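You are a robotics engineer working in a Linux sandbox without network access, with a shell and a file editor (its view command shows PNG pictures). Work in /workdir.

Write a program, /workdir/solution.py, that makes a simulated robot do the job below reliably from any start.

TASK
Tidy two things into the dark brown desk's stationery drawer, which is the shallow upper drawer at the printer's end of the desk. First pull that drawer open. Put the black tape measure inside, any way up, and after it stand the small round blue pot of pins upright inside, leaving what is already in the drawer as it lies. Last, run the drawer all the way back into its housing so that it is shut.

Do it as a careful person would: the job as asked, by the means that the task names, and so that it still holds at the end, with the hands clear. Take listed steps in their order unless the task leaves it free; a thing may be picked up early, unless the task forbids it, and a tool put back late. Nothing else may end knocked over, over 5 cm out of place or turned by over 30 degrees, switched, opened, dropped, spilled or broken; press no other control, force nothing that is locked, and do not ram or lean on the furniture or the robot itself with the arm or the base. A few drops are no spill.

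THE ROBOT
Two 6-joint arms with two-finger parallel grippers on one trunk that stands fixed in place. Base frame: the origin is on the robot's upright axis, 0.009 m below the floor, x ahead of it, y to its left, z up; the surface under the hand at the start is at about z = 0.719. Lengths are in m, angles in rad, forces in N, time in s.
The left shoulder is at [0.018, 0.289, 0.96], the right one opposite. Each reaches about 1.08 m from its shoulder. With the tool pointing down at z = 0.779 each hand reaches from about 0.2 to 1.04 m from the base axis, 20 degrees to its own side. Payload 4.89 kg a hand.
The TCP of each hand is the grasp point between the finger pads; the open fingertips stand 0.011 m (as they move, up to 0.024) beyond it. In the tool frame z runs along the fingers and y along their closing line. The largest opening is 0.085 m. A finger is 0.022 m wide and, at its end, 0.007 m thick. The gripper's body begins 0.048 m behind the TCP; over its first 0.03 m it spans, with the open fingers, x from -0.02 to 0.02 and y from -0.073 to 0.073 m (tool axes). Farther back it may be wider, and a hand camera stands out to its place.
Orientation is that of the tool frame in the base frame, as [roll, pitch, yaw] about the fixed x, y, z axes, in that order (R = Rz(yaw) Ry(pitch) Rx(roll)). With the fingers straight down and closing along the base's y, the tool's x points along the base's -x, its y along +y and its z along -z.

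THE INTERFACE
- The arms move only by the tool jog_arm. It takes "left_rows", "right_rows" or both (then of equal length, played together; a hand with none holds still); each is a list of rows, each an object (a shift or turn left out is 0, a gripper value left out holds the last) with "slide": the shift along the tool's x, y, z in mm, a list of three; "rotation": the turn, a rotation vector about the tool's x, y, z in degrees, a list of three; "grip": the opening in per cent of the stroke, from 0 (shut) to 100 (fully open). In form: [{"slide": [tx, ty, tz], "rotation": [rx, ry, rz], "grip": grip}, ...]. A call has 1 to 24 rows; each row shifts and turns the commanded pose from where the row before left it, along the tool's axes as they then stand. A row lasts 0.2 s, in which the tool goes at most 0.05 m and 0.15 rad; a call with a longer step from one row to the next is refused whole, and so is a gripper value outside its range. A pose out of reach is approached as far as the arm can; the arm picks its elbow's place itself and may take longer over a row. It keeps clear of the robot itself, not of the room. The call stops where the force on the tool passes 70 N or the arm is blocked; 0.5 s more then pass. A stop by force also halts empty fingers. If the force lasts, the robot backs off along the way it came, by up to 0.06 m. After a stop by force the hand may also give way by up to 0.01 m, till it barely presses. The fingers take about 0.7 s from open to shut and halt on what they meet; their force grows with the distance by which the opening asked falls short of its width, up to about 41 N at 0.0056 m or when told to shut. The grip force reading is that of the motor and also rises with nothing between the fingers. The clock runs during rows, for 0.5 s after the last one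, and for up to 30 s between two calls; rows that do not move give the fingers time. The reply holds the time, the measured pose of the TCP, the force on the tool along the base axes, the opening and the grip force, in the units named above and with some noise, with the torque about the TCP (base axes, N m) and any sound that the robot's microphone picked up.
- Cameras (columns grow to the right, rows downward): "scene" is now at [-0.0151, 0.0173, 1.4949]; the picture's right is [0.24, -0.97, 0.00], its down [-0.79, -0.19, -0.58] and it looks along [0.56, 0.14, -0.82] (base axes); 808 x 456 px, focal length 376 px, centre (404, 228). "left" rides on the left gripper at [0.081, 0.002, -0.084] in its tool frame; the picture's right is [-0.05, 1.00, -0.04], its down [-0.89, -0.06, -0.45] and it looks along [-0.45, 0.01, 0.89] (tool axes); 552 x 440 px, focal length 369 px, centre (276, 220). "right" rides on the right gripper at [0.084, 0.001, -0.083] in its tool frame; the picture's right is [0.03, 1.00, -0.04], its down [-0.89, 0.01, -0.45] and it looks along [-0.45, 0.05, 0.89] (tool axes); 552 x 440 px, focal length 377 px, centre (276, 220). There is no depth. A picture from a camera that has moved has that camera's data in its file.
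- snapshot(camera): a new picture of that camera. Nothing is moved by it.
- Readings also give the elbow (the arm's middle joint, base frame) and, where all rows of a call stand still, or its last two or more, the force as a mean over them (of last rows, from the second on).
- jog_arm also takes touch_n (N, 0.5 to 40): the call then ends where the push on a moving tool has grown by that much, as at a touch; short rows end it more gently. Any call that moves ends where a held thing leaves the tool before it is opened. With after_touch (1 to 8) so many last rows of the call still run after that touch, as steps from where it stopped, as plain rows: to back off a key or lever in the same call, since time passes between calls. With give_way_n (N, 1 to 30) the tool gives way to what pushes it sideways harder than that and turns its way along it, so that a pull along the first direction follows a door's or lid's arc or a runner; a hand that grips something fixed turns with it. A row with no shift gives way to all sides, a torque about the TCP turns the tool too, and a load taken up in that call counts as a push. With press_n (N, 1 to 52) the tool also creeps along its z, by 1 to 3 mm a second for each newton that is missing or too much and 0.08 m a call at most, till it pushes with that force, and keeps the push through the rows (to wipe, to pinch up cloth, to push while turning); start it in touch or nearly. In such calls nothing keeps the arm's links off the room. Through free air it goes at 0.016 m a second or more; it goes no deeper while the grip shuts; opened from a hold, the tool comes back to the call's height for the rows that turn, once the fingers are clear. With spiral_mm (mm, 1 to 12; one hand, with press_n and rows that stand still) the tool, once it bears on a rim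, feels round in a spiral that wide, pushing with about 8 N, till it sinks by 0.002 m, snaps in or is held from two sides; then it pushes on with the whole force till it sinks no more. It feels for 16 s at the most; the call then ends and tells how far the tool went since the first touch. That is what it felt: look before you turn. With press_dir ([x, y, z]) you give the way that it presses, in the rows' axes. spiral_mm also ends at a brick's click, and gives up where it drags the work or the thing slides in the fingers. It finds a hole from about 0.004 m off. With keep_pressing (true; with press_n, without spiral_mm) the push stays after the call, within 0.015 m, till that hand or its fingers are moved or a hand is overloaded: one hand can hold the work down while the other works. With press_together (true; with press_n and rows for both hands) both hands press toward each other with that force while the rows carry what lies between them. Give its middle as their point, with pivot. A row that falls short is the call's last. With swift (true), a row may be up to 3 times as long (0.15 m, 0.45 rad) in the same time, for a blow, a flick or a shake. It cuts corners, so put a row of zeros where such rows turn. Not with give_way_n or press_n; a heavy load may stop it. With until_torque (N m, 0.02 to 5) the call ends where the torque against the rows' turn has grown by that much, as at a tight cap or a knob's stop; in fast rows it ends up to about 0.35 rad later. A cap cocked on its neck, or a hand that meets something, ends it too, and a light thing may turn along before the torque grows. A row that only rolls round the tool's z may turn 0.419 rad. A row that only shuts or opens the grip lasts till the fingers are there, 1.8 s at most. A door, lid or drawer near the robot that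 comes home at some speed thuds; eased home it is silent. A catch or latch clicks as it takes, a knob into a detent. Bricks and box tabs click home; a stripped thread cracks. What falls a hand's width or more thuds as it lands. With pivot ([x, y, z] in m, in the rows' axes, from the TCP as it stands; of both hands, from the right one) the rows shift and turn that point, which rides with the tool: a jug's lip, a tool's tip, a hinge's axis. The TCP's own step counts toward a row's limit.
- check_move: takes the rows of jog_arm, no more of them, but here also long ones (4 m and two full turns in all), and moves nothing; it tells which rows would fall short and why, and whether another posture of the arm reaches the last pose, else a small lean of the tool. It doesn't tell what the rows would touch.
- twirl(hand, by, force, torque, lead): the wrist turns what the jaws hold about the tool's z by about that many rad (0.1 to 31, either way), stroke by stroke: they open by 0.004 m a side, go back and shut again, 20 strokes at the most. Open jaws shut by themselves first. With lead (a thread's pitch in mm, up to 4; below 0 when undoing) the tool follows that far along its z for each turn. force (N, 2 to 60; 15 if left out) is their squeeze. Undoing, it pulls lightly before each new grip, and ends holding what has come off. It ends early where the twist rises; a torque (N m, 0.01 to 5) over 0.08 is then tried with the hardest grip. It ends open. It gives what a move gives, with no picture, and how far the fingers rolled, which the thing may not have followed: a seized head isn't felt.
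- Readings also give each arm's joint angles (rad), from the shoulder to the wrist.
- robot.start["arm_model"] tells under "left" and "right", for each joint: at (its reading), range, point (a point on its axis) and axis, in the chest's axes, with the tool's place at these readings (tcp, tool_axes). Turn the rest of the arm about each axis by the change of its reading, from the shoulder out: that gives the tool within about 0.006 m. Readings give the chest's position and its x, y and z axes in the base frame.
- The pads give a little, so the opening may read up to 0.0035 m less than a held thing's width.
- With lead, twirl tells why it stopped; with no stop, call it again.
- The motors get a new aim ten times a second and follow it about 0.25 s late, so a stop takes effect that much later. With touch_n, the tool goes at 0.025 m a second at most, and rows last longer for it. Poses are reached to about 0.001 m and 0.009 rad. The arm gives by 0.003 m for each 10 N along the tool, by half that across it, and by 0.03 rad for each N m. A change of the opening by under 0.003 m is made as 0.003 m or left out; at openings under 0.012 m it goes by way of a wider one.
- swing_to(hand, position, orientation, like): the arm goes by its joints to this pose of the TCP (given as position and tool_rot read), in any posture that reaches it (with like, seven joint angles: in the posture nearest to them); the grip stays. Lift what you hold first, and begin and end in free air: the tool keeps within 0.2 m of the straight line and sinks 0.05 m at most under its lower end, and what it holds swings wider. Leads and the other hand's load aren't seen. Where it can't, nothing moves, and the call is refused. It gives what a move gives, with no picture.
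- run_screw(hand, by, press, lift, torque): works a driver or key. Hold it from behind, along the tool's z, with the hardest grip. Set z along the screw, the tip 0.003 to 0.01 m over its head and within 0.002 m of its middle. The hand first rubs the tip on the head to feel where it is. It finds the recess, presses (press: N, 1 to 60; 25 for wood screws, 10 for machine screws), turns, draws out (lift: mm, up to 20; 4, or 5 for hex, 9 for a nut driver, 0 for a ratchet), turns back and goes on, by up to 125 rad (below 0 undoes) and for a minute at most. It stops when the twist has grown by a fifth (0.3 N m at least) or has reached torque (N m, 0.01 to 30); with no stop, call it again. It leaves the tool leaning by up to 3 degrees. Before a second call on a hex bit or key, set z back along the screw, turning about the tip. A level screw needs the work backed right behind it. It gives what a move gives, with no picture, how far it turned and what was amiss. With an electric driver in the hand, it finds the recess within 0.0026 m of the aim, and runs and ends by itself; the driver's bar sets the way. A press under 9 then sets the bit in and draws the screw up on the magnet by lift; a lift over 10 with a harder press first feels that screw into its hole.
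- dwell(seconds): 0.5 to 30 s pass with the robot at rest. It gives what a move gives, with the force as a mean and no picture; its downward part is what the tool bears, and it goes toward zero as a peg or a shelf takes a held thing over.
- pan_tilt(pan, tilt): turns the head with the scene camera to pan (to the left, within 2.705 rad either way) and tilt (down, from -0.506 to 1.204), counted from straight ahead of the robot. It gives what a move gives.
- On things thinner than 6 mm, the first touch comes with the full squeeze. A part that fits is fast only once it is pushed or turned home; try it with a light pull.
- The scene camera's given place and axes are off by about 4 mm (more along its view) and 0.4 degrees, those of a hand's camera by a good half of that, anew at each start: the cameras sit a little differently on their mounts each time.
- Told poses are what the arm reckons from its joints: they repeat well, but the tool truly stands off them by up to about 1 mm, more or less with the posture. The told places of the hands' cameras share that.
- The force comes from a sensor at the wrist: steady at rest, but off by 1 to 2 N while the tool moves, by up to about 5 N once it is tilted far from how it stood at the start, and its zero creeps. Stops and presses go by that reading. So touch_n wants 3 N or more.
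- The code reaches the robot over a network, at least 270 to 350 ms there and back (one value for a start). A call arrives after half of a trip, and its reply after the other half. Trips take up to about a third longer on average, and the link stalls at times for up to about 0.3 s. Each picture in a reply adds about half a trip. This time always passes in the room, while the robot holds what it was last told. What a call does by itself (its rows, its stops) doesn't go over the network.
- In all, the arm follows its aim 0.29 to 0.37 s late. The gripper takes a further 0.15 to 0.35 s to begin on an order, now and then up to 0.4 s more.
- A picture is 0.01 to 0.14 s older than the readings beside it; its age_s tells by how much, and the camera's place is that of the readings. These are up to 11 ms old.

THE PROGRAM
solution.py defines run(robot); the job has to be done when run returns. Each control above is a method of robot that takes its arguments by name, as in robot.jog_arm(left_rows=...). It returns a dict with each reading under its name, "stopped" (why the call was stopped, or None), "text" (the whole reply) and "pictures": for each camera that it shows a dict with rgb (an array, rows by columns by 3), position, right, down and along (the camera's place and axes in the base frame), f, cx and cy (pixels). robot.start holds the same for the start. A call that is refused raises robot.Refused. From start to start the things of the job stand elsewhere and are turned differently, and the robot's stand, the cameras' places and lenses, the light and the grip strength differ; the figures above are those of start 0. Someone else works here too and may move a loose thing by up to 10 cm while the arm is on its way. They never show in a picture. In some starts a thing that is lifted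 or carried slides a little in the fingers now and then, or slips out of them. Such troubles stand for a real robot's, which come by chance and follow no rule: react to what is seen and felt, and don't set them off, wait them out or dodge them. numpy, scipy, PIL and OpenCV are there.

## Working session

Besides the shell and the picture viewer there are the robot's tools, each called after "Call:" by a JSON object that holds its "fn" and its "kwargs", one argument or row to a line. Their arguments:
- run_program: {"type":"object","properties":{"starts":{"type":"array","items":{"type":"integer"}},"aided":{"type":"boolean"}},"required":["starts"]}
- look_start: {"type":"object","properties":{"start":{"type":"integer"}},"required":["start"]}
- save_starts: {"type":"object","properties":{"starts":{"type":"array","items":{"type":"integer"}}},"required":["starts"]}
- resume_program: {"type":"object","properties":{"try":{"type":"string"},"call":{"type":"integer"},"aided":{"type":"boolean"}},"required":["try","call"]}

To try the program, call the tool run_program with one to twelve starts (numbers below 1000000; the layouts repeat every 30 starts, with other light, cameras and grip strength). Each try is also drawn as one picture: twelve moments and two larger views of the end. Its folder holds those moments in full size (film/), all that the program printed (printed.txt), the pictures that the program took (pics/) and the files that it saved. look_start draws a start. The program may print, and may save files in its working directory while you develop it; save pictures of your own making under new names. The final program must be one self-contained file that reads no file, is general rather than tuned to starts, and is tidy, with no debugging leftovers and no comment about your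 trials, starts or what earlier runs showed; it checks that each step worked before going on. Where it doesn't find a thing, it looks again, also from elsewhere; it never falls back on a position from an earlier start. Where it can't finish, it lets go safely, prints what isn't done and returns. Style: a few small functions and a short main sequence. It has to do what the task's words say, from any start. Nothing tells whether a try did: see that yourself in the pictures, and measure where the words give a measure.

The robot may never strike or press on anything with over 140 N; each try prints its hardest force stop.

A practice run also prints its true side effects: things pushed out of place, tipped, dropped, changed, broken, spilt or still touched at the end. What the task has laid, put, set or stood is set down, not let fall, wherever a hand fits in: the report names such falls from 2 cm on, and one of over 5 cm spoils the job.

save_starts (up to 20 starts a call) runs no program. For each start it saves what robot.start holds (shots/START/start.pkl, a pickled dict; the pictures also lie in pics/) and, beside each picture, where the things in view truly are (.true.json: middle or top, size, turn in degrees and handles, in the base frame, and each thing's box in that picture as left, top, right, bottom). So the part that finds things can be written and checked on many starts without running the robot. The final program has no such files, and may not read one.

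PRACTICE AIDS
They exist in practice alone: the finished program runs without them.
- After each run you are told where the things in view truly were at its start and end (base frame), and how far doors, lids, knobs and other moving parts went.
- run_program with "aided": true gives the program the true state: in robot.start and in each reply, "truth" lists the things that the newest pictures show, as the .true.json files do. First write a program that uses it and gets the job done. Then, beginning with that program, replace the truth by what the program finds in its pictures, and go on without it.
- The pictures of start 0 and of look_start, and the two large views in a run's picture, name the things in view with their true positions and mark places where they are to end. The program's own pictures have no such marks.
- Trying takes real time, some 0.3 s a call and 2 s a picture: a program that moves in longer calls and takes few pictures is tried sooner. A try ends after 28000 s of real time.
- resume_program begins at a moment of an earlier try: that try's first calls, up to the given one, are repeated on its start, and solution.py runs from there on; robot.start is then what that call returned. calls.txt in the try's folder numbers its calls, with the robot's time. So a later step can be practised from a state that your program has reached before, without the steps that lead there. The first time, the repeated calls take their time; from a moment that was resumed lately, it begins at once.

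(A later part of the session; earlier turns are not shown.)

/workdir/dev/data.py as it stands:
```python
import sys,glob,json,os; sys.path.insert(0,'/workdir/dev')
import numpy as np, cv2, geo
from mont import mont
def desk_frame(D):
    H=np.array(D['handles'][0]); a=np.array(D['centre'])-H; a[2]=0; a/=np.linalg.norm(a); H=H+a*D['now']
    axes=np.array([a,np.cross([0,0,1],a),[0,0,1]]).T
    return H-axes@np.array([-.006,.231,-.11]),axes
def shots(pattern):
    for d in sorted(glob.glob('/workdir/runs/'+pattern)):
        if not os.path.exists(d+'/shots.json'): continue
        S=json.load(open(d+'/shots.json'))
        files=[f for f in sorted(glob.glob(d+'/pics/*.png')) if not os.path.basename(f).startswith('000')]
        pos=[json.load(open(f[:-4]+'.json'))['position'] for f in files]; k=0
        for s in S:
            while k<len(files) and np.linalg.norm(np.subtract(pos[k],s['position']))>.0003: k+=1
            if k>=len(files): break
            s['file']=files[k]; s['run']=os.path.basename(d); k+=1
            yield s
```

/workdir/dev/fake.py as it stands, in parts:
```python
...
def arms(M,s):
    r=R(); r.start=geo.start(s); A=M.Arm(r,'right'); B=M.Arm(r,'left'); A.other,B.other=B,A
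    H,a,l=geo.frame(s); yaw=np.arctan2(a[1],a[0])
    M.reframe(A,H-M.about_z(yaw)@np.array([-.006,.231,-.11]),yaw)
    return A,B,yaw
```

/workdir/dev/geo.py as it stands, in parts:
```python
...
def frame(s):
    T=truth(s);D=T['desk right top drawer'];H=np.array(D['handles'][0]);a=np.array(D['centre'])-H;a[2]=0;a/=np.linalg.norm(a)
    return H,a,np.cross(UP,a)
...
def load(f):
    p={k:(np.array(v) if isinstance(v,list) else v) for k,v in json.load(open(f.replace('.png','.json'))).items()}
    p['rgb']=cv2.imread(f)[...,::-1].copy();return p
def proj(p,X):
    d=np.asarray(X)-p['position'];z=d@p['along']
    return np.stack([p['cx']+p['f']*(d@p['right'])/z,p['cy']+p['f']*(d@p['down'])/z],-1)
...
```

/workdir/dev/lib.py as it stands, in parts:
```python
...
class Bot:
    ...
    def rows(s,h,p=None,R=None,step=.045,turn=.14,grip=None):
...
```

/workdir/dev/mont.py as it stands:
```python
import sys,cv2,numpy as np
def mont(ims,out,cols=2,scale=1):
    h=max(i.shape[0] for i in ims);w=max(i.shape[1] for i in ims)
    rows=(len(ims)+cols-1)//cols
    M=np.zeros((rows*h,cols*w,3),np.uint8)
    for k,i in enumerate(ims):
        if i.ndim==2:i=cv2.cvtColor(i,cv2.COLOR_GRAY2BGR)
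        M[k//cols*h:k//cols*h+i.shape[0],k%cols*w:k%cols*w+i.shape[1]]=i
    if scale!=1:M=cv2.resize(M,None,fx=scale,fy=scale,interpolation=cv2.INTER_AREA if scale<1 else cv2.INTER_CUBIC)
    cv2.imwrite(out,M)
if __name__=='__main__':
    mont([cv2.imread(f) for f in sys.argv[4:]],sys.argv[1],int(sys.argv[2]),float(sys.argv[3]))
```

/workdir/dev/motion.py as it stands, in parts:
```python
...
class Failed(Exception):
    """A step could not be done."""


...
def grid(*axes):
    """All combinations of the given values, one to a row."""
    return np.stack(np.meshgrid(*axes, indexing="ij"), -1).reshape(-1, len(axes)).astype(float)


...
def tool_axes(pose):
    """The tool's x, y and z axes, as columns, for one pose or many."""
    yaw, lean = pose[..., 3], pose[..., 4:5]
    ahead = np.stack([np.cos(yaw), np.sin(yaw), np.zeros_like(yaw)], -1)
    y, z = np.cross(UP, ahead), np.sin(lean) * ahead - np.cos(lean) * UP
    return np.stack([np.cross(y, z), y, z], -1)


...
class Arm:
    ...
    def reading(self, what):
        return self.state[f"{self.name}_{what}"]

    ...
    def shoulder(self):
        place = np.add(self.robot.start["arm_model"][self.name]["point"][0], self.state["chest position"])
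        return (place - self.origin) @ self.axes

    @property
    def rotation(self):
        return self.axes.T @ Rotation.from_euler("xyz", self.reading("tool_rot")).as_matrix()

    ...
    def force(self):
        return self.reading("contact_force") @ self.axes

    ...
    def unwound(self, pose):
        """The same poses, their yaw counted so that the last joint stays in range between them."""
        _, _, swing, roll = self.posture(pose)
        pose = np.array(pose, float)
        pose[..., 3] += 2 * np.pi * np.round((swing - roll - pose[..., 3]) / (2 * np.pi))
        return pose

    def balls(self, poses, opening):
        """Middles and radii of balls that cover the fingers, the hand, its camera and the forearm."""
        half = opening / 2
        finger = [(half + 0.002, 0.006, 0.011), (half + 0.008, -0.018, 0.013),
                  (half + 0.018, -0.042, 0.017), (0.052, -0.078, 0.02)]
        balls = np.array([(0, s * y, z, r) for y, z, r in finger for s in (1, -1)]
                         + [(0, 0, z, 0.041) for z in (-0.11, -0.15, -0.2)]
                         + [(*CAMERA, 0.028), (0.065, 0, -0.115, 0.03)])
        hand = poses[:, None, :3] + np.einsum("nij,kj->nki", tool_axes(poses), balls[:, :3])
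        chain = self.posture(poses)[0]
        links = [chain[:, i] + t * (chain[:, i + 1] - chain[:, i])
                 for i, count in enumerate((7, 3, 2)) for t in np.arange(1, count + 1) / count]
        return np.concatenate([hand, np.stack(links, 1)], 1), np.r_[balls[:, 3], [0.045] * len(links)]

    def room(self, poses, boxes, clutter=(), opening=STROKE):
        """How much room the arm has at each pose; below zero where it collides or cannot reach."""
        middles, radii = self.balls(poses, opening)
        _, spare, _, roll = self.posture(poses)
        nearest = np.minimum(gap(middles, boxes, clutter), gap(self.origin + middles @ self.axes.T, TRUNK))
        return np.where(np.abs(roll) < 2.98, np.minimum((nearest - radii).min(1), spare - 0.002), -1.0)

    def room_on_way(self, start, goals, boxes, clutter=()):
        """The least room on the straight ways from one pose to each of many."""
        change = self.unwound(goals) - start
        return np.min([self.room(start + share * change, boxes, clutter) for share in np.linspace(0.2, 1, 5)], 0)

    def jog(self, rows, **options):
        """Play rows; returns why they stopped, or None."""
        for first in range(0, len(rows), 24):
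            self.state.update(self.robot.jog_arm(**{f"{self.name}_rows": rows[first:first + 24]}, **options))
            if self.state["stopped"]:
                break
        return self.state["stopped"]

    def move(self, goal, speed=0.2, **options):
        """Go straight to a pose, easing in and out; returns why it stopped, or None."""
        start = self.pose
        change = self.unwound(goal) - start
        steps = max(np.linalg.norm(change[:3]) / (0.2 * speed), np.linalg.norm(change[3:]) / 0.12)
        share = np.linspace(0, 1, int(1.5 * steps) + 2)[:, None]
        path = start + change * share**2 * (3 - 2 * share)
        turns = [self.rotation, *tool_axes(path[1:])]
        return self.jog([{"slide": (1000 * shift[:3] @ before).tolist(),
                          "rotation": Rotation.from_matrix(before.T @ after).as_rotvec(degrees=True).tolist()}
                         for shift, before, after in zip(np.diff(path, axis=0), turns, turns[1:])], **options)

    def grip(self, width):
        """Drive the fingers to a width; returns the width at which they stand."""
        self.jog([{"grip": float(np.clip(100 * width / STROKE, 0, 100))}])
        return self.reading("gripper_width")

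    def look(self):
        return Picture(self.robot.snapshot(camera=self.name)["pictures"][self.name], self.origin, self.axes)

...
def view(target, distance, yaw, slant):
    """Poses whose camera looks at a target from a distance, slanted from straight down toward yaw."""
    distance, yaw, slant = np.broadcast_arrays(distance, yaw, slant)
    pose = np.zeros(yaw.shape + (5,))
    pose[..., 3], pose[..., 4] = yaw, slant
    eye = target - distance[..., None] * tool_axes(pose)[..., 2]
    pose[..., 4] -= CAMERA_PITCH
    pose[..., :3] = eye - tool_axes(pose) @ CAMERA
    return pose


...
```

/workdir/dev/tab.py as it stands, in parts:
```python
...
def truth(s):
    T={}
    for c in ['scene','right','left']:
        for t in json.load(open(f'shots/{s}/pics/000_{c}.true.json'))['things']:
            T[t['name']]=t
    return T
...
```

View /workdir/pics/a.png

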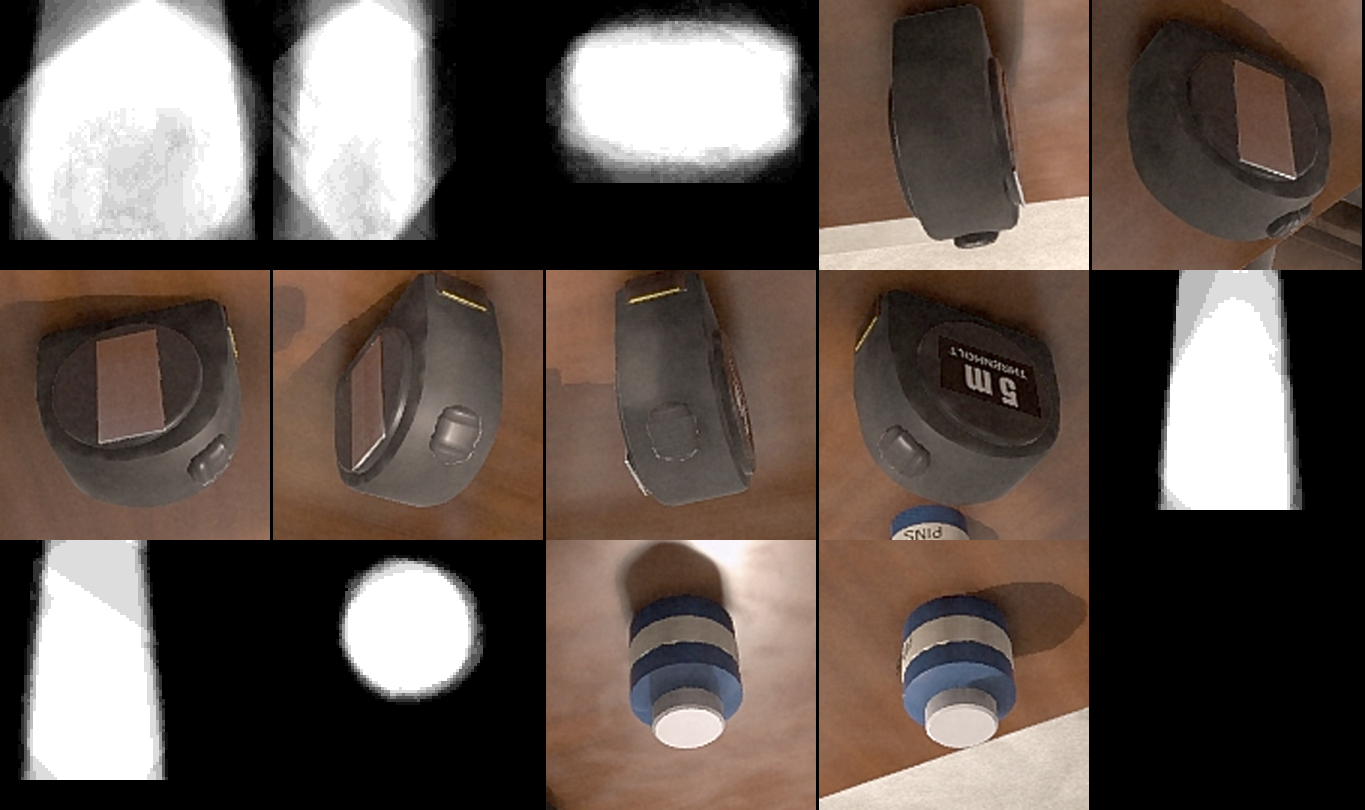

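```bash
cd /workdir; cat > dev/fitdims.py <<'E'
import sys; sys.path.insert(0,'dev')
from data import *
from scipy.spatial.transform import Rotation as Rot
from scipy.optimize import minimize
S=list(shots('00[89]*')); A=np.linspace(0,2*np.pi,24,endpoint=False)
def pot(q): return np.array([(r*np.cos(a),r*np.sin(a),z) for r,z in((q[0],0),(q[0],q[1]),(q[2],q[3])) for a in A])/1000
def tape(q): return np.array([(r*np.cos(a),s*y,q[5]+r*np.sin(a)) for r,y in((q[0],q[1]),(q[2],q[3])) for a in A for s in(1,-1)]+[(s*q[4],t*q[1],0) for s in(1,-1) for t in(1,-1)])/1000
for name,model,q0 in(('pot of pins',pot,[20,42,12,58]),('tape measure',tape,[34,16,25,20,35,34])):
    D=[]
    for s in S:
        if not s['tag'].endswith(name) or '33' in s['run']: continue
        p=geo.load(s['file']);t=s['truth'][name]
        f=cv2.GaussianBlur(p['rgb'].astype(np.float32),(0,0),.7)+6;u=np.log(f[...,0]/f[...,2]);u-=np.median(u[330:380,70:90])
        D.append((p,np.clip((.35-u)/.15,-1,1),Rot.from_euler('z',t['yaw'],degrees=True).as_matrix(),np.r_[t['centre'][:2],t['foot_top_z'][0]]))
    def cost(q):
        c=0
        for p,e,R,o in D:
            uv=geo.proj(p,model(q)@R.T+o)-.5;m=np.zeros((440*3,552*3),np.uint8)
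            cv2.fillConvexPoly(m,cv2.convexHull(np.int32((uv*3+1)*16)),255,8,4);c-=(cv2.resize(m,(552,440),interpolation=cv2.INTER_AREA)*e).sum()/255
        return c
    r=minimize(cost,q0,method='Nelder-Mead',options=dict(maxfev=200,xatol=.1,fatol=5));print(name,r.x.round(1))
E
python3 dev/fitdims.py
cat > dev/p1.py <<'E'
"""Tidy the tape measure and the pot of pins into the desk's stationery drawer.

Work is done in the desk's frame, which is found anew by the cameras: its origin is the front corner
of the desk top at the printer's end, x runs into the desk, y along its front and z up.
A pose is (x, y, z, yaw, lean): the fingers close level and lean from straight down toward yaw.
"""
from collections import namedtuple

import cv2
import numpy as np
from scipy import ndimage, optimize
from scipy.spatial import cKDTree
from scipy.spatial.transform import Rotation

UP = np.array([0.0, 0.0, 1.0])

# The robot's build. Boxes are given by their low and high corners.
STROKE = 0.085
UPPER_ARM, FOREARM, WRIST_SIDE, WRIST_LINK, HAND = 0.425, 0.392, 0.134, 0.1, 0.242
CAMERA, CAMERA_PITCH = np.array([0.083, 0.0, -0.084]), 0.465
TRUNK = [((-0.2, -0.58, 0.0), (0.152, 0.58, 0.8))]

# The furniture's build, in the desk's frame, with the drawer shut.
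ROUGH_DESK_HEIGHT = 0.712
HANDLE, BAR_LENGTH = np.array([-0.010, 0.229, -0.110]), 0.07
DRAWER_FLOOR = -0.179
FURNITURE = [((0.0, 0.0, -0.7), (0.8, 1.62, 0.0)),  # desk
             ((0.44, 0.0, 0.13), (0.8, 1.62, 0.47)),  # hutch and what stands on it
             ((0.44, 0.45, 0.13), (0.8, 1.62, 0.9)),  # lamp and shelves
             ((-0.55, 0.43, -0.7), (0.0, 1.1, 0.0)),  # chair
             ((-0.8, 0.47, -0.7), (-0.45, 1.05, 0.55))]  # chair back


class Failed(Exception):
    """A step could not be done."""


# ---------------------------------------------------------------- geometry

def unit(v):
    return v / np.linalg.norm(v, axis=-1, keepdims=True)


def dot(a, b):
    return np.sum(a * b, axis=-1)


def about_z(angle):
    return Rotation.from_euler("z", angle).as_matrix()


def grid(*axes):
    """All combinations of the given values, one to a row."""
    return np.stack(np.meshgrid(*axes, indexing="ij"), -1).reshape(-1, len(axes)).astype(float)


def shifted(pose, x=0.0, y=0.0, z=0.0):
    return pose + np.array([x, y, z, 0.0, 0.0])


def climb(score, guess, steps):
    """The best values near a guess, and their score."""
    simplex = np.vstack([guess, guess + np.diag(steps)])
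    best = optimize.minimize(lambda v: -score(v), guess, method="Nelder-Mead",
                             options={"initial_simplex": simplex, "xatol": 2e-4, "fatol": 1e-3})
    return best.x, -best.fun


def tool_axes(pose):
    """The tool's x, y and z axes, as columns, for one pose or many."""
    yaw, lean = pose[..., 3], pose[..., 4:5]
    ahead = np.stack([np.cos(yaw), np.sin(yaw), np.zeros_like(yaw)], -1)
    y, z = np.cross(UP, ahead), np.sin(lean) * ahead - np.cos(lean) * UP
    return np.stack([np.cross(y, z), y, z], -1)


def view(target, distance, yaw, slant):
    """Poses whose camera looks at a target from a distance, slanted from straight down toward yaw."""
    pose = np.zeros(np.shape(slant) + (5,))
    pose[..., 3], pose[..., 4] = yaw, slant
    eye = target - distance * tool_axes(pose)[..., 2]
    pose[..., 4] -= CAMERA_PITCH
    pose[..., :3] = eye - tool_axes(pose) @ CAMERA
    return pose


def gap(points, boxes, clutter=()):
    """Distance of points from the nearest box or clutter, which is (tree of ground points, top)."""
    nearest = np.full(points.shape[:-1], 0.2)
    for low, high in boxes:
        outside = np.maximum(np.maximum(low - points, points - high), 0)
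        nearest = np.minimum(nearest, np.linalg.norm(outside, axis=-1))
    for ground, top in clutter:
        aside = ground.query(points[..., :2], distance_upper_bound=0.1)[0]
        nearest = np.minimum(nearest, np.hypot(aside, np.maximum(points[..., 2] - top, 0)))
    return nearest


class Frame:
    """The working frame, as it stands in the robot's base frame."""

    def __init__(self):
        self.origin, self.axes = ROUGH_DESK_HEIGHT * UP, np.eye(3)

    def move(self, origin, yaw=0.0):
        self.origin, self.axes = self.to_base(origin), self.axes @ about_z(yaw)

    def to_base(self, points):
        return self.origin + points @ self.axes.T

    def from_base(self, points):
        return (points - self.origin) @ self.axes


# ---------------------------------------------------------------- the robot

class Picture:
    """A picture, colour-balanced on the robot's own grey parts, which it knows as hiding the view."""

    def __init__(self, data, arms):
        self.frame, self.place = arms[0].frame, np.array(data["position"])
        self.axes = np.array([data["right"], data["down"], data["along"]])
        self.focal, self.centre = data["f"], np.array([data["cx"], data["cy"]]) - 0.5
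        colour = np.log(cv2.GaussianBlur(data["rgb"].astype(np.float32), (0, 0), 0.8) + 6)
        hidden, grey = np.zeros((2,) + colour.shape[:2], np.uint8)
        for arm in arms:
            middles, radii = arm.balls(arm.pose[None], arm.reading("gripper_width"))
            depths = (self.frame.to_base(middles[0]) - self.place) @ self.axes[2]
            for pixel, radius, depth in zip(self.project(middles[0]).astype(int), radii, depths):
                if depth > 0.05 + radius:
                    cv2.circle(hidden, pixel, int(self.focal * (1.25 * radius + 0.004) / depth), 1, -1)
                    cv2.circle(grey, pixel, 4, 1, -1)
        self.light = colour.mean(-1)
        self.tint = colour - self.light[..., None]
        self.tint -= np.median(self.tint[grey > 0], 0) if grey.any() else 0
        self.warmth = np.where(hidden, np.nan, self.tint[..., 0] - self.tint[..., 2])
        self.wood = np.nan_to_num(np.clip((self.warmth - 0.32) / 0.15, -1, 1))

    @property
    def eye(self):
        return self.frame.from_base(self.place)

    def project(self, points):
        seen = (self.frame.to_base(points) - self.place) @ self.axes.T
        return self.centre + self.focal * seen[..., :2] / np.maximum(seen[..., 2:], 1e-3)

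    def sample(self, layer, points, outside=0.0):
        pixels = np.moveaxis(self.project(points)[..., ::-1], -1, 0)
        return ndimage.map_coordinates(layer, pixels, order=1, cval=outside)

    def on_level(self, pixels, height):
        ray = ((pixels - self.centre) / self.focal @ self.axes[:2] + self.axes[2]) @ self.frame.axes
        return self.eye + ray * (height - self.eye[2]) / np.minimum(ray[..., 2:], -1e-3)


class Arm:
    """One arm, read and moved in the working frame."""

    def __init__(self, robot, name, frame):
        self.robot, self.name, self.frame, self.state = robot, name, frame, dict(robot.start)

    def reading(self, what):
        return self.state[f"{self.name}_{what}"]

    @property
    def shoulder(self):
        on_chest = self.robot.start["arm_model"][self.name]["point"][0]
        return self.frame.from_base(np.add(on_chest, self.state["chest position"]))

    @property
    def rotation(self):
        return self.frame.axes.T @ Rotation.from_euler("xyz", self.reading("tool_rot")).as_matrix()

    @property
    def pose(self):
        x, y, z = self.rotation.T
        place = self.frame.from_base(self.reading("position"))
        return self.unwound(np.r_[place, np.arctan2(-y[0], y[1]), np.arctan2(-x[2], -z[2])])

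    @property
    def force(self):
        return self.reading("contact_force") @ self.frame.axes

    @property
    def rest(self):
        """The pose, high and near its shoulder, in which the arm is out of the other's way."""
        outward = unit((self.pose[:3] - self.shoulder) * [1, 1, 0])
        place = self.shoulder + 0.38 * outward + 0.47 * UP
        return self.unwound(np.r_[place, np.arctan2(outward[1], outward[0]), 0])

    def posture(self, pose):
        """The arm's bends from shoulder to wrist, the reach to spare, and its first and last turns."""
        axes = tool_axes(pose)
        x, z = axes[..., 0], axes[..., 2]
        offset = WRIST_SIDE if self.name == "right" else -WRIST_SIDE
        wrist = pose[..., :3] - HAND * z - self.shoulder
        radius = np.maximum(np.hypot(wrist[..., 0], wrist[..., 1]), WRIST_SIDE)
        swing = np.arctan2(wrist[..., 1], wrist[..., 0]) - np.arcsin(offset / radius)
        side = np.stack([-np.sin(swing), np.cos(swing), np.zeros_like(swing)], -1)
        link = unit(np.cross(z, side))
        end = wrist - WRIST_LINK * link - offset * side
        span = np.linalg.norm(end, axis=-1, keepdims=True)
        along = np.minimum((span**2 + UPPER_ARM**2 - FOREARM**2) / (2 * span), UPPER_ARM)
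        elbow = along * unit(end) + np.sqrt(UPPER_ARM**2 - along**2) * np.cross(unit(end), side)
        bends = [offset * side, elbow + offset * side, elbow, end - 0.1 * offset * side, end + offset * side, wrist]
        spare = np.minimum(UPPER_ARM + FOREARM - span[..., 0], radius - 0.25)
        roll = np.arctan2(dot(np.cross(link, -x), z), dot(link, -x))
        return self.shoulder + np.stack(bends, -2), spare, swing, roll

    def unwound(self, pose):
        """The same poses, their yaw counted so that the last joint stays in range between them."""
        _, _, swing, roll = self.posture(pose)
        pose = np.array(pose, float)
        pose[..., 3] += 2 * np.pi * np.round((swing - roll - pose[..., 3]) / (2 * np.pi))
        return pose

    def balls(self, poses, opening):
        """Middles and radii of balls that cover the fingers, the hand, its camera and the links."""
        half = opening / 2
        finger = [(half + 0.002, 0.006, 0.011), (half + 0.008, -0.018, 0.013),
                  (half + 0.018, -0.042, 0.017), (0.052, -0.078, 0.02)]
        balls = np.array([(0, s * y, z, r) for y, z, r in finger for s in (1, -1)]
                         + [(0, 0, z, 0.041) for z in (-0.11, -0.15, -0.2)]
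                         + [(*CAMERA, 0.028), (0.065, 0, -0.115, 0.03)])
        hand = poses[:, None, :3] + np.einsum("nij,kj->nki", tool_axes(poses), balls[:, :3])
        bends = self.posture(poses)[0]
        counts, radii = (7, 2, 7, 3, 2), (0.06, 0.06, 0.045, 0.045, 0.045)
        links = [bends[:, i] + share * (bends[:, i + 1] - bends[:, i])
                 for i, count in enumerate(counts) for share in np.arange(1, count + 1) / count]
        return np.concatenate([hand, np.stack(links, 1)], 1), np.r_[balls[:, 3], np.repeat(radii, counts)]

    def room(self, poses, boxes, clutter=(), opening=STROKE):
        """How much room the arm has at each pose; below zero where it collides or cannot reach."""
        middles, radii = self.balls(poses, opening)
        _, spare, _, roll = self.posture(poses)
        nearest = np.minimum(gap(middles, boxes, clutter), gap(self.frame.to_base(middles), TRUNK))
        return np.where(np.abs(roll) < 2.98, np.minimum((nearest - radii).min(1), spare - 0.002), -1.0)

    def room_on_way(self, start, goals, boxes):
        """The least room on the straight ways from one pose to each of many."""
        change = self.unwound(goals) - self.unwound(start)
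        return np.min([self.room(start + share * change, boxes) for share in np.linspace(0.125, 1, 8)], 0)

    def jog(self, rows, **options):
        """Play rows; returns why they stopped, or None."""
        for first in range(0, len(rows), 24):
            self.state.update(self.robot.jog_arm(**{f"{self.name}_rows": rows[first:first + 24]}, **options))
            if self.state["stopped"]:
                break
        return self.state["stopped"]

    def move(self, goal, speed=0.2, **options):
        """Go straight to a pose, easing in and out; returns why it stopped, or None."""
        start = self.pose
        change = self.unwound(goal) - start
        steps = max(np.linalg.norm(change[:3]) / (0.2 * speed), np.linalg.norm(change[3:]) / 0.12)
        share = np.linspace(0, 1, int(1.5 * steps) + 2)[:, None]
        path = start + change * share**2 * (3 - 2 * share)
        turns = [self.rotation, *tool_axes(path[1:])]
        return self.jog([{"slide": (1000 * shift[:3] @ before).tolist(),
                          "rotation": Rotation.from_matrix(before.T @ after).as_rotvec(degrees=True).tolist()}
                         for shift, before, after in zip(np.diff(path, axis=0), turns, turns[1:])], **options)

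    def grip(self, width):
        """Drive the fingers to a width; returns the width at which they stand."""
        self.jog([{"grip": float(np.clip(100 * width / STROKE, 0, 100))}])
        return self.reading("gripper_width")

    def look(self):
        return Picture(self.robot.snapshot(camera=self.name)["pictures"][self.name], [self])


E
cat > dev/p2.py <<'E'
# ---------------------------------------------------------------- seeing

def rough_corner(pictures):
    """Match the desk's plan to where the pictures show wood; returns (x, y, yaw) of its corner."""
    cell, size = 0.015, 241
    span = cell * (np.arange(size) - size // 2)
    levels = []
    for height in (0.0, -0.4):
        warmth = np.fmin.reduce([p.sample(p.warmth, grid(span, span, [height]), np.nan) for p in pictures])
        levels.append(np.clip((warmth.reshape(size, size) - 0.5) / 0.25, -1, 1))
    top, solid = np.nan_to_num(levels[0]), np.nan_to_num(np.fmin(*levels))
    x, y = np.meshgrid(cell * np.arange(-9.5, 28), cell * np.arange(-9.5, 80), indexing="ij")
    on_top = (x > 0) & (y > 0)
    plans = on_top * (y > 0.44) * 0.5, np.where(on_top, y < 0.44, -1.0)
    within_reach = np.linalg.norm(grid(span, span), axis=1).reshape(size, size) < 1.0
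    matches = []
    for yaw in np.radians(np.arange(-180, 180, 3)):
        turn = cv2.getRotationMatrix2D((size // 2, size // 2), -np.degrees(yaw), 1)
        match = within_reach * sum(cv2.filter2D(cv2.warpAffine(level, turn, (size, size)), -1, plan, anchor=(10, 10))
                                   for level, plan in zip((top, solid), plans))
        best = np.array(np.unravel_index(np.argmax(match), match.shape))
        matches.append((match.max(), *about_z(yaw)[:2, :2] @ (span[best] - cell / 2), yaw))
    return np.array(max(matches)[1:])


def exact_corner(picture):
    """Fit the two edges of the desk top, seen from above; returns (x, y, yaw) and a score up to 1."""
    front, end = np.linspace(0.01, 0.42, 60), np.linspace(0.01, 0.3, 40)

    def contrast(corner, margin):
        sides = [np.vstack([grid([offset], front, [0]), grid(end, [offset], [0])])
                 for offset in margin * np.array([0.3, 0.6, 1, -0.3, -0.6, -1])]
        wood = picture.sample(picture.wood, sides @ about_z(corner[2]).T + [*corner[:2], 0])
        return (wood[:3].mean() - wood[3:].mean()) / 2

    corner = rough_corner([picture])
    for margin in (0.04, 0.012, 0.004):
        corner, score = climb(lambda c: contrast(c, margin), corner, margin * np.array([0.5, 0.5, 2]))
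    return corner, score


def find_bar(pictures):
    """Where the pictures agree on a chrome bar at the upper drawer's height, and a score up to 1."""
    bar = grid([0], np.outer([-1, 1], np.linspace(0.014, BAR_LENGTH / 2 - 0.002, 6)).ravel(), [0])
    ends = grid([0], np.outer([-1, 1], BAR_LENGTH / 2 + np.array([0.002, 0.005])).ravel(), [0])

    def likeness(middles):
        scores = []
        for picture in pictures:
            across = unit(np.cross(HANDLE - picture.eye, [0, 1, 0]))
            on = np.vstack([bar + d * across for d in (-0.003, -0.001, 0.001, 0.003)])
            beside = np.vstack([bar + d * across for d in (-0.007, 0.007)] + [ends] * 4)
            wood_on, wood_beside = (picture.sample(picture.wood, middles[..., None, :] + points).mean(-1)
                                    for points in (on, beside))
            scores.append((wood_beside - wood_on) / 2)
        return np.mean(scores, 0)

    middles = HANDLE + grid(np.arange(-0.12, 0.02, 0.003), *[np.arange(-0.024, 0.025, 0.003)] * 2)
    return climb(likeness, middles[np.argmax(likeness(middles))], [0.002] * 3)


E
cat > dev/t_corner.py <<'E'
import sys,time; sys.path.insert(0,'dev')
from data import *
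exec(open('dev/p1.py').read()+open('dev/p2.py').read())
np.set_printoptions(precision=3,suppress=True,linewidth=200)
class R: pass
def mk(s):
    r=R(); r.start=geo.start(s); F=Frame(); return r,F,[Arm(r,n,F) for n in('right','left')]
def handpic(file,F):
    """rebuild the arm reading from the camera's place"""
    p=geo.load(file); name='left' if 'left' in file else 'right'
    p0=geo.load(os.path.dirname(file)+f'/000_{name}.png')
    R0=np.diag([-1.,1,-1]); C=lambda q:np.array([q['right'],q['down'],q['along']]).T
    Rt=C(p)@np.linalg.inv(C(p0))@R0
    r,_,_=mk(0); r.start[name+'_position']=p['position']-Rt@CAMERA; r.start[name+'_tool_rot']=Rotation.from_matrix(Rt).as_euler('xyz')
    return Picture(p,[Arm(r,name,F)])
def err(c,F,o,ax):
    e=(F.to_base(np.r_[c[:2],0])-o)@ax; d=ax.T@F.axes@about_z(c[2]); return np.r_[e[:2],np.degrees(np.arctan2(d[1,0],d[0,0]))]
if __name__=='__main__':
    E=[]
    for s in sorted(map(int,os.listdir('shots'))):
        r,F,A=mk(s); P=r.start['pictures']; t=time.time()
        pics=[Picture(P['scene'],A)]+[Picture(P[a.name],[a]) for a in A]
        o,ax=desk_frame(geo.truth(s)['desk right top drawer'])
        e=err(rough_corner(pics),F,o,ax); E.append(e)
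        if abs(e[:2]).max()>.04 or abs(e[2])>4: print(s,e,time.time()-t)
    print('rough',np.mean(E,0),np.std(E,0),np.abs(E).max(0))
    H={}
    for s in shots('00[89]*'):
        o,ax=desk_frame(s['truth']['desk right top drawer']); F=Frame(); F.origin[2]=o[2]
        if s['tag']=='corner1':
            c,sc=exact_corner(handpic(s['file'],F)); print(s['run'],'corner',err(c,F,o,ax)*[1000,1000,1],round(sc,2),end=' ')
        if s['tag']=='handle':
            H.setdefault(s['run'],[]).append(s['file'])
            if len(H[s['run']])==2:
                F.origin,F.axes=o,ax; b,sc=find_bar([handpic(f,F) for f in H[s['run']]]); print('bar',(b-HANDLE)*1000,round(sc,2))
E
time python3 dev/t_corner.py
```

```text
pot of pins [ 21.8  40.1  12.  125.5]
tape measure [36.6 14.1 23.9 21.6 32.6 36.7]
1 [0.036 0.023 8.82 ] 0.9902257919311523
2 [ 0.004  0.06  -3.325] 0.9832441806793213
3 [ 0.334 -0.171 24.257] 1.0882337093353271
4 [ 0.111  0.053 12.166] 1.006922960281372
5 [0.06  0.049 0.535] 0.9546687602996826
6 [ 0.046  0.08  -0.359] 1.0819580554962158
7 [-0.006  0.042 -3.884] 1.0354833602905273
8 [ 0.001  0.044 -4.061] 0.9961199760437012
10 [ 0.092 -0.007 13.778] 1.0334389209747314
11 [-0.045  0.079 -7.414] 1.0828135013580322
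12 [-0.007  0.052 -3.   ] 1.031639814376831
13 [-0.021  0.108 -5.293] 1.0642025470733643
14 [-0.017  0.079 -5.641] 1.0310664176940918
15 [-0.018  0.028 -4.414] 0.9727902412414551
16 [ 0.033  0.047 -0.173] 1.0159542560577393
17 [ 0.018  0.102 -0.506] 1.0574283599853516
18 [-0.001  0.052 -3.709] 0.990384578704834
19 [0.046 0.022 5.116] 0.996330738067627
20 [-0.027  0.085 -4.414] 1.0051085948944092
21 [-0.007  0.094  2.115] 0.9930341243743896
22 [-0.015  0.058 -4.232] 0.9856185913085938
23 [0.058 0.117 1.236] 0.9763400554656982
24 [ 0.105  0.02  12.526] 0.9529404640197754
25 [ 0.114 -0.009 15.71 ] 0.9808897972106934
26 [-0.016  0.117 -6.87 ] 0.9495317935943604
27 [ 0.005  0.047 -4.939] 0.9138205051422119
28 [-0.042  0.052 -7.236] 0.9665422439575195
29 [-0.006  0.079 -4.574] 0.9610178470611572
31 [-0.002  0.054 -2.994] 0.913907527923584
33 [ 0.124 -0.021  3.257] 0.8850665092468262
34 [-0.027  0.133 -2.834] 0.9155440330505371
35 [-0.013  0.041 -5.465] 0.8830785751342773
36 [ 0.045  0.05  -0.359] 1.1118364334106445
38 [ 0.047  0.039 13.939] 0.9879205226898193
41 [-0.049  0.049 -7.414] 1.0970125198364258
42 [-0.033  0.104 -6.   ] 0.975722074508667
43 [0.02  0.124 0.707] 0.9921176433563232
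44 [-0.039  0.022 -5.834] 0.9209740161895752
45 [0.03  0.023 7.586] 0.8484084606170654
48 [-0.002  0.053 -3.695] 0.8457067012786865
49 [ 0.004  0.105 -3.884] 0.8971841335296631
50 [-0.014  0.054 -4.414] 0.9267477989196777
52 [-0.041  0.078 -7.061] 0.863337516784668
55 [-0.006  0.069  0.71 ] 0.8928675651550293
56 [ 0.037  0.07  -0.87 ] 0.9891877174377441
57 [-0.028  0.019 -4.939] 0.930795431137085
59 [ -0.047   0.148 -10.764] 0.8849663734436035
60 [-0.012  0.074 -5.291] 1.1224207878112793
62 [-0.005  0.151 -3.325] 0.9084947109222412
63 [ 0.371 -0.17  27.257] 0.9635930061340332
64 [-0.036  0.031 -5.834] 0.9023208618164062
65 [-0.028  0.043 -5.465] 1.0094819068908691
66 [0.079 0.057 2.641] 1.001044750213623
68 [ -0.062   0.075 -10.061] 0.9246683120727539
70 [-0.007  0.119 -4.222] 0.9865522384643555
71 [ 0.098  0.023 13.586] 0.9643058776855469
72 [ 0.154  0.009 15.   ] 0.9364686012268066
73 [ -0.072   0.106 -11.293] 0.8990757465362549
74 [-0.015  0.096 -8.834] 0.9475576877593994
75 [-0.025 -0.062 -4.414] 0.9014084339141846
76 [-0.028  0.054 -6.173] 0.8912692070007324
77 [0.05  0.053 2.494] 0.876558780670166
78 [-0.026  0.083 -6.695] 0.9612858295440674
79 [-0.01   0.092 -6.884] 0.929417610168457
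80 [-0.017  0.025 -4.414] 1.029299020767212
81 [ 0.105  0.042 11.115] 0.9079422950744629
82 [-0.005  0.119 -7.061] 0.9299371242523193
83 [0.068 0.138 0.987] 0.9265623092651367
84 [ 0.152  0.015 12.526] 0.9543440341949463
85 [0.115 0.014 9.518] 0.9213066101074219
86 [ 0.067  0.115 -0.87 ] 0.9369909763336182
87 [-0.011  0.033 -4.939] 0.8920636177062988
88 [0.034 0.068 1.486] 0.8920886516571045
89 [-0.006  0.08  -4.764] 0.8957502841949463
93 [-0.033  0.04  -5.743] 0.9967126846313477
107 [-0.015  0.213 -6.506] 1.1159048080444336
113 [0.058 0.117 1.236] 0.9104666709899902
123 [0.023 0.111 9.257] 0.9613010883331299
137 [ 0.012  0.142 -3.506] 0.8784635066986084
143 [ 0.105  0.09  10.236] 0.9188346862792969
167 [0.082 0.068 5.494] 0.8642945289611816
rough [ 0.022  0.057 -0.314] [0.07  0.055 7.534] [ 0.371  0.213 27.257]
008_start32 corner [5.961 5.246 0.174] 0.73 bar [5.556 3.577 1.346] 0.82
008_start35 corner [-531.531  140.884 -137.465] 0.0 bar [1.425 0.321 0.2  ] 0.77
008_start47 corner [483.763   2.789  90.175] 0.62 bar [ 0.711  4.462 -0.73 ] 0.79
008_start58 corner [5.007 0.831 0.646] 0.76 bar [2.249 2.065 1.611] 0.8
009_start33 corner [-0.494  0.395  0.229] 0.75 bar [ -8.835 -21.286  16.265] 0.33
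009_start37 corner [ 239.379 -254.122   37.959] 0.02 bar [ 1.405  0.224 -0.436] 0.76
009_start39 corner [-546.771  118.815 -138.166] 0.0 bar [ 5.905 -0.499  2.347] 0.79
009_start40 corner [-532.303  151.172 -133.222] 0.0 bar [ 2.666 -2.067 -0.477] 0.82
009_start46 corner [3.719 5.043 0.109] 0.83 bar [3.12  4.508 2.498] 0.82
009_start51 corner [-711.891  157.148 -135.885] 0.0 bar [1.266 4.248 0.79 ] 0.76
009_start53 corner [378.931  -0.019  90.178] 0.67 bar [0.652 4.607 1.905] 0.79
009_start54 corner [-595.623  162.114 -131.474] 0.0 bar [-1.167  4.982  0.28 ] 0.77
real	1m42.897s
user	1m36.168s
sys	0m0.650s
```

```bash
cd /workdir; python3 - <<'E'
import sys; sys.path.insert(0,'dev')
from t_corner import *
ims=[]
for s in (3,25,59,33):
    r,F,A=mk(s); P=r.start['pictures']
    F.origin,F.axes=desk_frame(geo.truth(s)['desk right top drawer'])
    pics=[Picture(P['scene'],A)]+[Picture(P[a.name],[a]) for a in A]
    def col(w):
        c=cv2.applyColorMap(np.clip((np.nan_to_num(w)+.2)/1.4*255,0,255).astype(np.uint8),cv2.COLORMAP_TURBO); c[np.isnan(w)]=128; return c
    ims+=[cv2.resize(col(p.warmth),(330,250)) for p in pics]
    xs,ys=np.arange(.75,-.5,-.005),np.arange(1.2,-.45,-.005)
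    for ps in (pics[:1],pics):
        w=np.fmin.reduce([p.sample(p.warmth,grid(xs,ys,[h]),np.nan) for p in ps for h in (0,)]).reshape(len(xs),-1)
        c=col(w); cv2.rectangle(c,(-1,-1),(240,150),(255,255,255)); ims.append(c)
mont(ims,'pics/a.png',5,1)
E
```

```text
(no output)
```

View /workdir/pics/a.png

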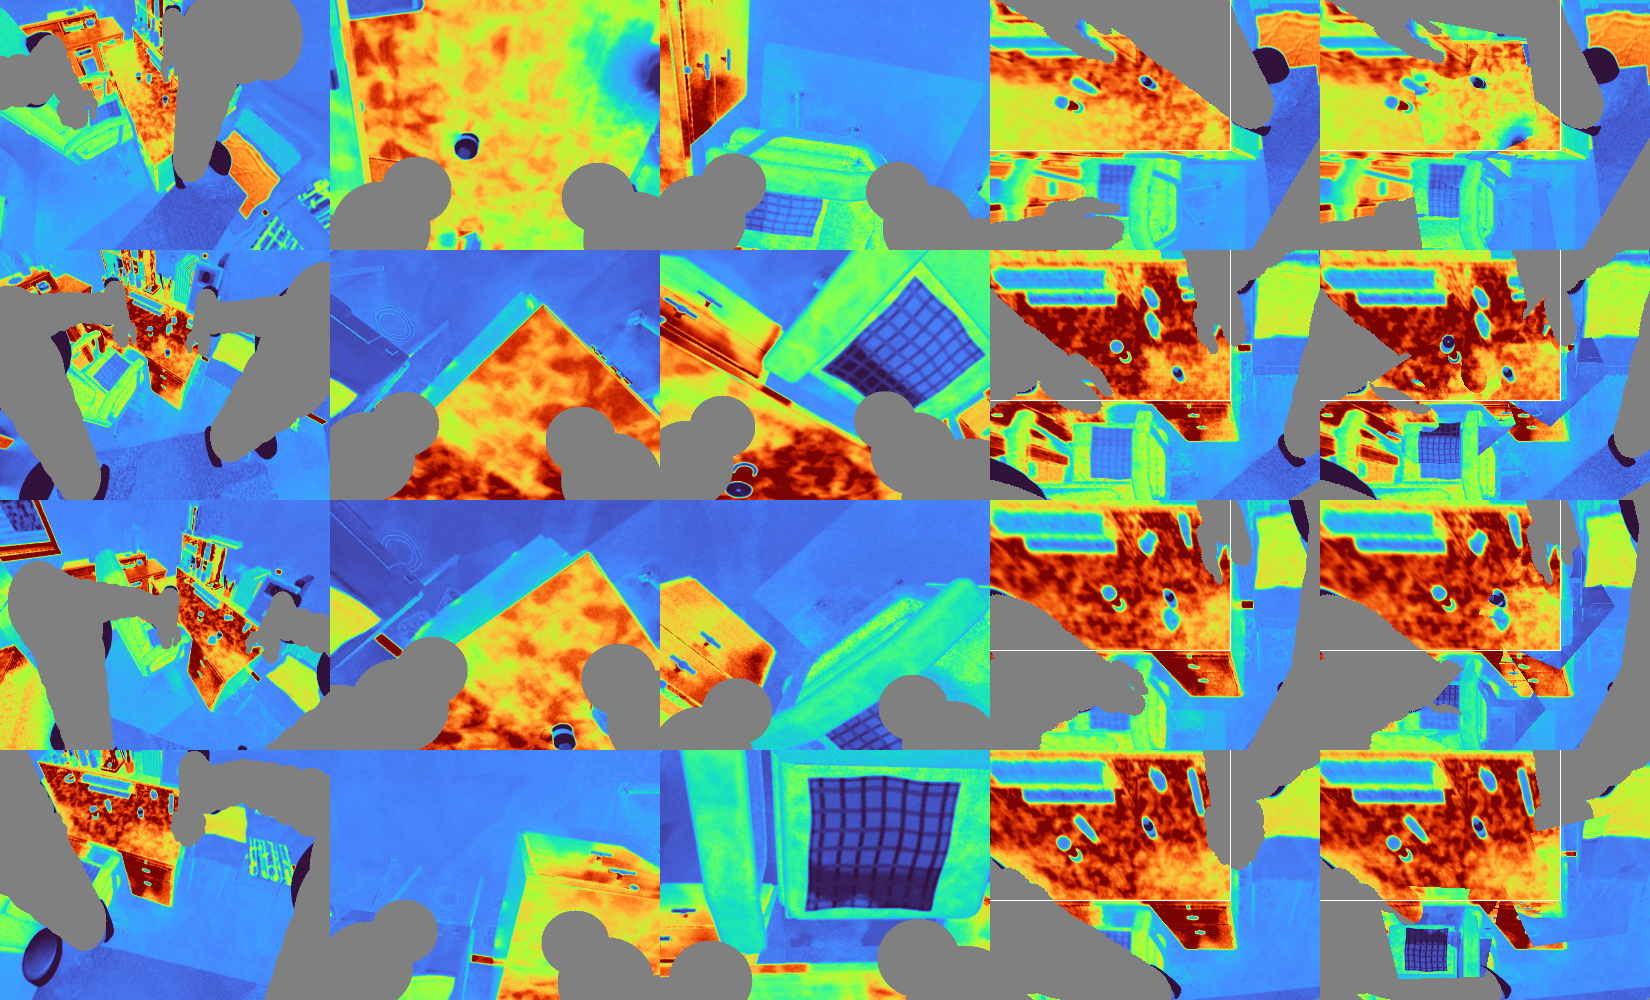

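```bash
cd /workdir; cat > dev/t2.py <<'E'
import sys,pickle; sys.path.insert(0,'dev')
from t_corner import *
cell,size=.02,171; span=cell*(np.arange(size)-size//2)
if not os.path.exists('dev/maps.pkl'):
    D=[]
    for s in sorted(map(int,os.listdir('shots'))):
        r,F,A=mk(s); P=r.start['pictures']
        pics=[Picture(P['scene'],A)]+[Picture(P[a.name],[a]) for a in A]
        D.append((s,[[p.sample(p.warmth,grid(span,span,[h]),np.nan).reshape(size,size) for p in pics] for h in(0,-.4)],desk_frame(geo.truth(s)['desk right top drawer'])))
    pickle.dump(D,open('dev/maps.pkl','wb'))
D=pickle.load(open('dev/maps.pkl','rb'))
import warnings; warnings.simplefilter('ignore')
x,y=np.meshgrid(cell*np.arange(-7.5,22),cell*np.arange(-7.5,65),indexing='ij'); on=(x>0)&(y>0)
within=np.linalg.norm(grid(span,span),axis=1).reshape(size,size)<1.
for name,thr,plans,red in[('a',.55,(on*1.,~on*-1.),np.fmin.reduce),('b',.6,(on*.6,~on*-1.*(y<.9)),np.fmin.reduce),('c',.6,(on*.6,~on*-1.*(y<.9)),lambda a:np.nanmean(a,0)),('d',.55,(on*np.where((x<.16)|(y<.16),1,.3),~on*-1.*(y<.9)),np.fmin.reduce)]:
    E=[];bad=[]
    for s,L,(o,ax) in D:
        lv=[np.clip((red(l)-thr)/.2,-1,1) for l in L]; top,solid=np.nan_to_num(lv[0]),np.nan_to_num(np.fmin(*lv)); M=[]
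        for yaw in np.radians(np.arange(-180,180,3)):
            turn=cv2.getRotationMatrix2D((size//2,size//2),-np.degrees(yaw),1)
            m=within*sum(cv2.filter2D(cv2.warpAffine(l,turn,(size,size)),-1,p,anchor=(8,8)) for l,p in zip((top,solid),plans))
            b=np.array(np.unravel_index(np.argmax(m),m.shape)); M.append((m.max(),*about_z(yaw)[:2,:2]@(span[b]-cell/2),yaw))
        e=err(np.array(max(M)[1:]),Frame(),o,ax);E.append(e)
        if abs(e[:2]).max()>.1 or abs(e[2])>10: bad.append(s)
    print(name,np.mean(E,0),np.std(E,0),np.abs(E).max(0),bad)
E
time python3 dev/t2.py
```

```text
a [ 0.026  0.042 -0.414] [ 0.114  0.166 11.179] [ 0.456  0.705 34.586] [1, 3, 4, 6, 10, 14, 15, 17, 21, 24, 28, 35, 38, 49, 68, 71, 72, 73, 84, 85, 93, 123, 153]
b [ 0.017  0.043 -1.547] [0.089 0.129 8.314] [ 0.43   0.693 33.359] [1, 3, 4, 6, 10, 15, 17, 24, 35, 72, 73, 83, 84, 85, 93, 123, 153]
c [-0.041  0.021 -4.58 ] [0.036 0.026 3.814] [ 0.152  0.106 12.526] [3, 59, 68, 84]
d [-0.021  0.107 -9.78 ] [ 0.122  0.135 16.159] [ 0.348  0.704 36.359] [1, 2, 3, 4, 6, 8, 10, 11, 12, 13, 14, 15, 16, 17, 20, 21, 23, 26, 28, 29, 30, 31, 33, 34, 35, 41, 42, 43, 44, 50, 52, 55, 56, 57, 59, 60, 61, 62, 64, 65, 67, 68, 69, 70, 72, 73, 74, 75, 76, 78, 79, 80, 81, 82, 84, 85, 87, 93, 123, 143, 167]
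real	2m54.845s
user	2m49.410s
sys	0m0.490s
```

```bash
cd /workdir; python3 - <<'E'
s=open('dev/t2.py').read()
a=s.index("for name,thr"); b=s.index("\n",a)
s=s[:a]+"""M_=lambda a:np.nanmean(a,0)
ped=(x<0)&(y<.44)
for name,thr,plans,red in[('e',.65,(on*.6,~on*-1.*(y<.9)),M_),('f',.62,(np.where(on,.6,np.where(ped,-.3,-1.*(y<.9))),0*x),M_),('g',.62,(np.where(on,.8,np.where(ped,0,-1.*(y<.9))),0*x),M_),('h',.62,(np.where(on,.8,np.where(ped,-.5,-1.*(y<.9))),0*x),M_)]:"""+s[b:]
open('dev/t2.py','w').write(s)
E
time python3 dev/t2.py
```

```text
e [-0.023  0.021 -3.514] [0.057 0.032 4.878] [ 0.292  0.161 18.257] [3, 59, 68, 84, 93]
f [ 0.006 -0.041  2.253] [ 0.118  0.06  10.104] [ 0.383  0.36  31.778] [0, 1, 2, 3, 7, 8, 10, 11, 13, 14, 15, 20, 23, 24, 25, 28, 29, 30, 33, 34, 38, 41, 42, 44, 45, 48, 52, 55, 56, 59, 60, 61, 63, 64, 65, 68, 70, 71, 72, 74, 75, 77, 80, 81, 84, 87, 93, 125, 137, 153]
g [ 0.029 -0.014  1.92 ] [ 0.098  0.121 10.769] [ 0.383  0.718 42.359] [0, 1, 2, 3, 6, 7, 8, 10, 12, 14, 15, 17, 23, 24, 25, 30, 31, 36, 41, 42, 44, 45, 48, 59, 60, 63, 72, 77, 81, 84, 93, 137, 143, 153, 167]
h [-0.013 -0.029 -0.214] [ 0.121  0.064 10.123] [ 0.383  0.357 31.778] [0, 1, 2, 3, 7, 8, 10, 11, 14, 15, 20, 23, 25, 27, 28, 30, 33, 34, 41, 42, 44, 45, 49, 52, 55, 56, 59, 61, 63, 64, 65, 68, 70, 72, 74, 75, 77, 80, 81, 84, 87, 93, 125, 137, 153]
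real	2m46.230s
user	2m42.116s
sys	0m1.246s
```

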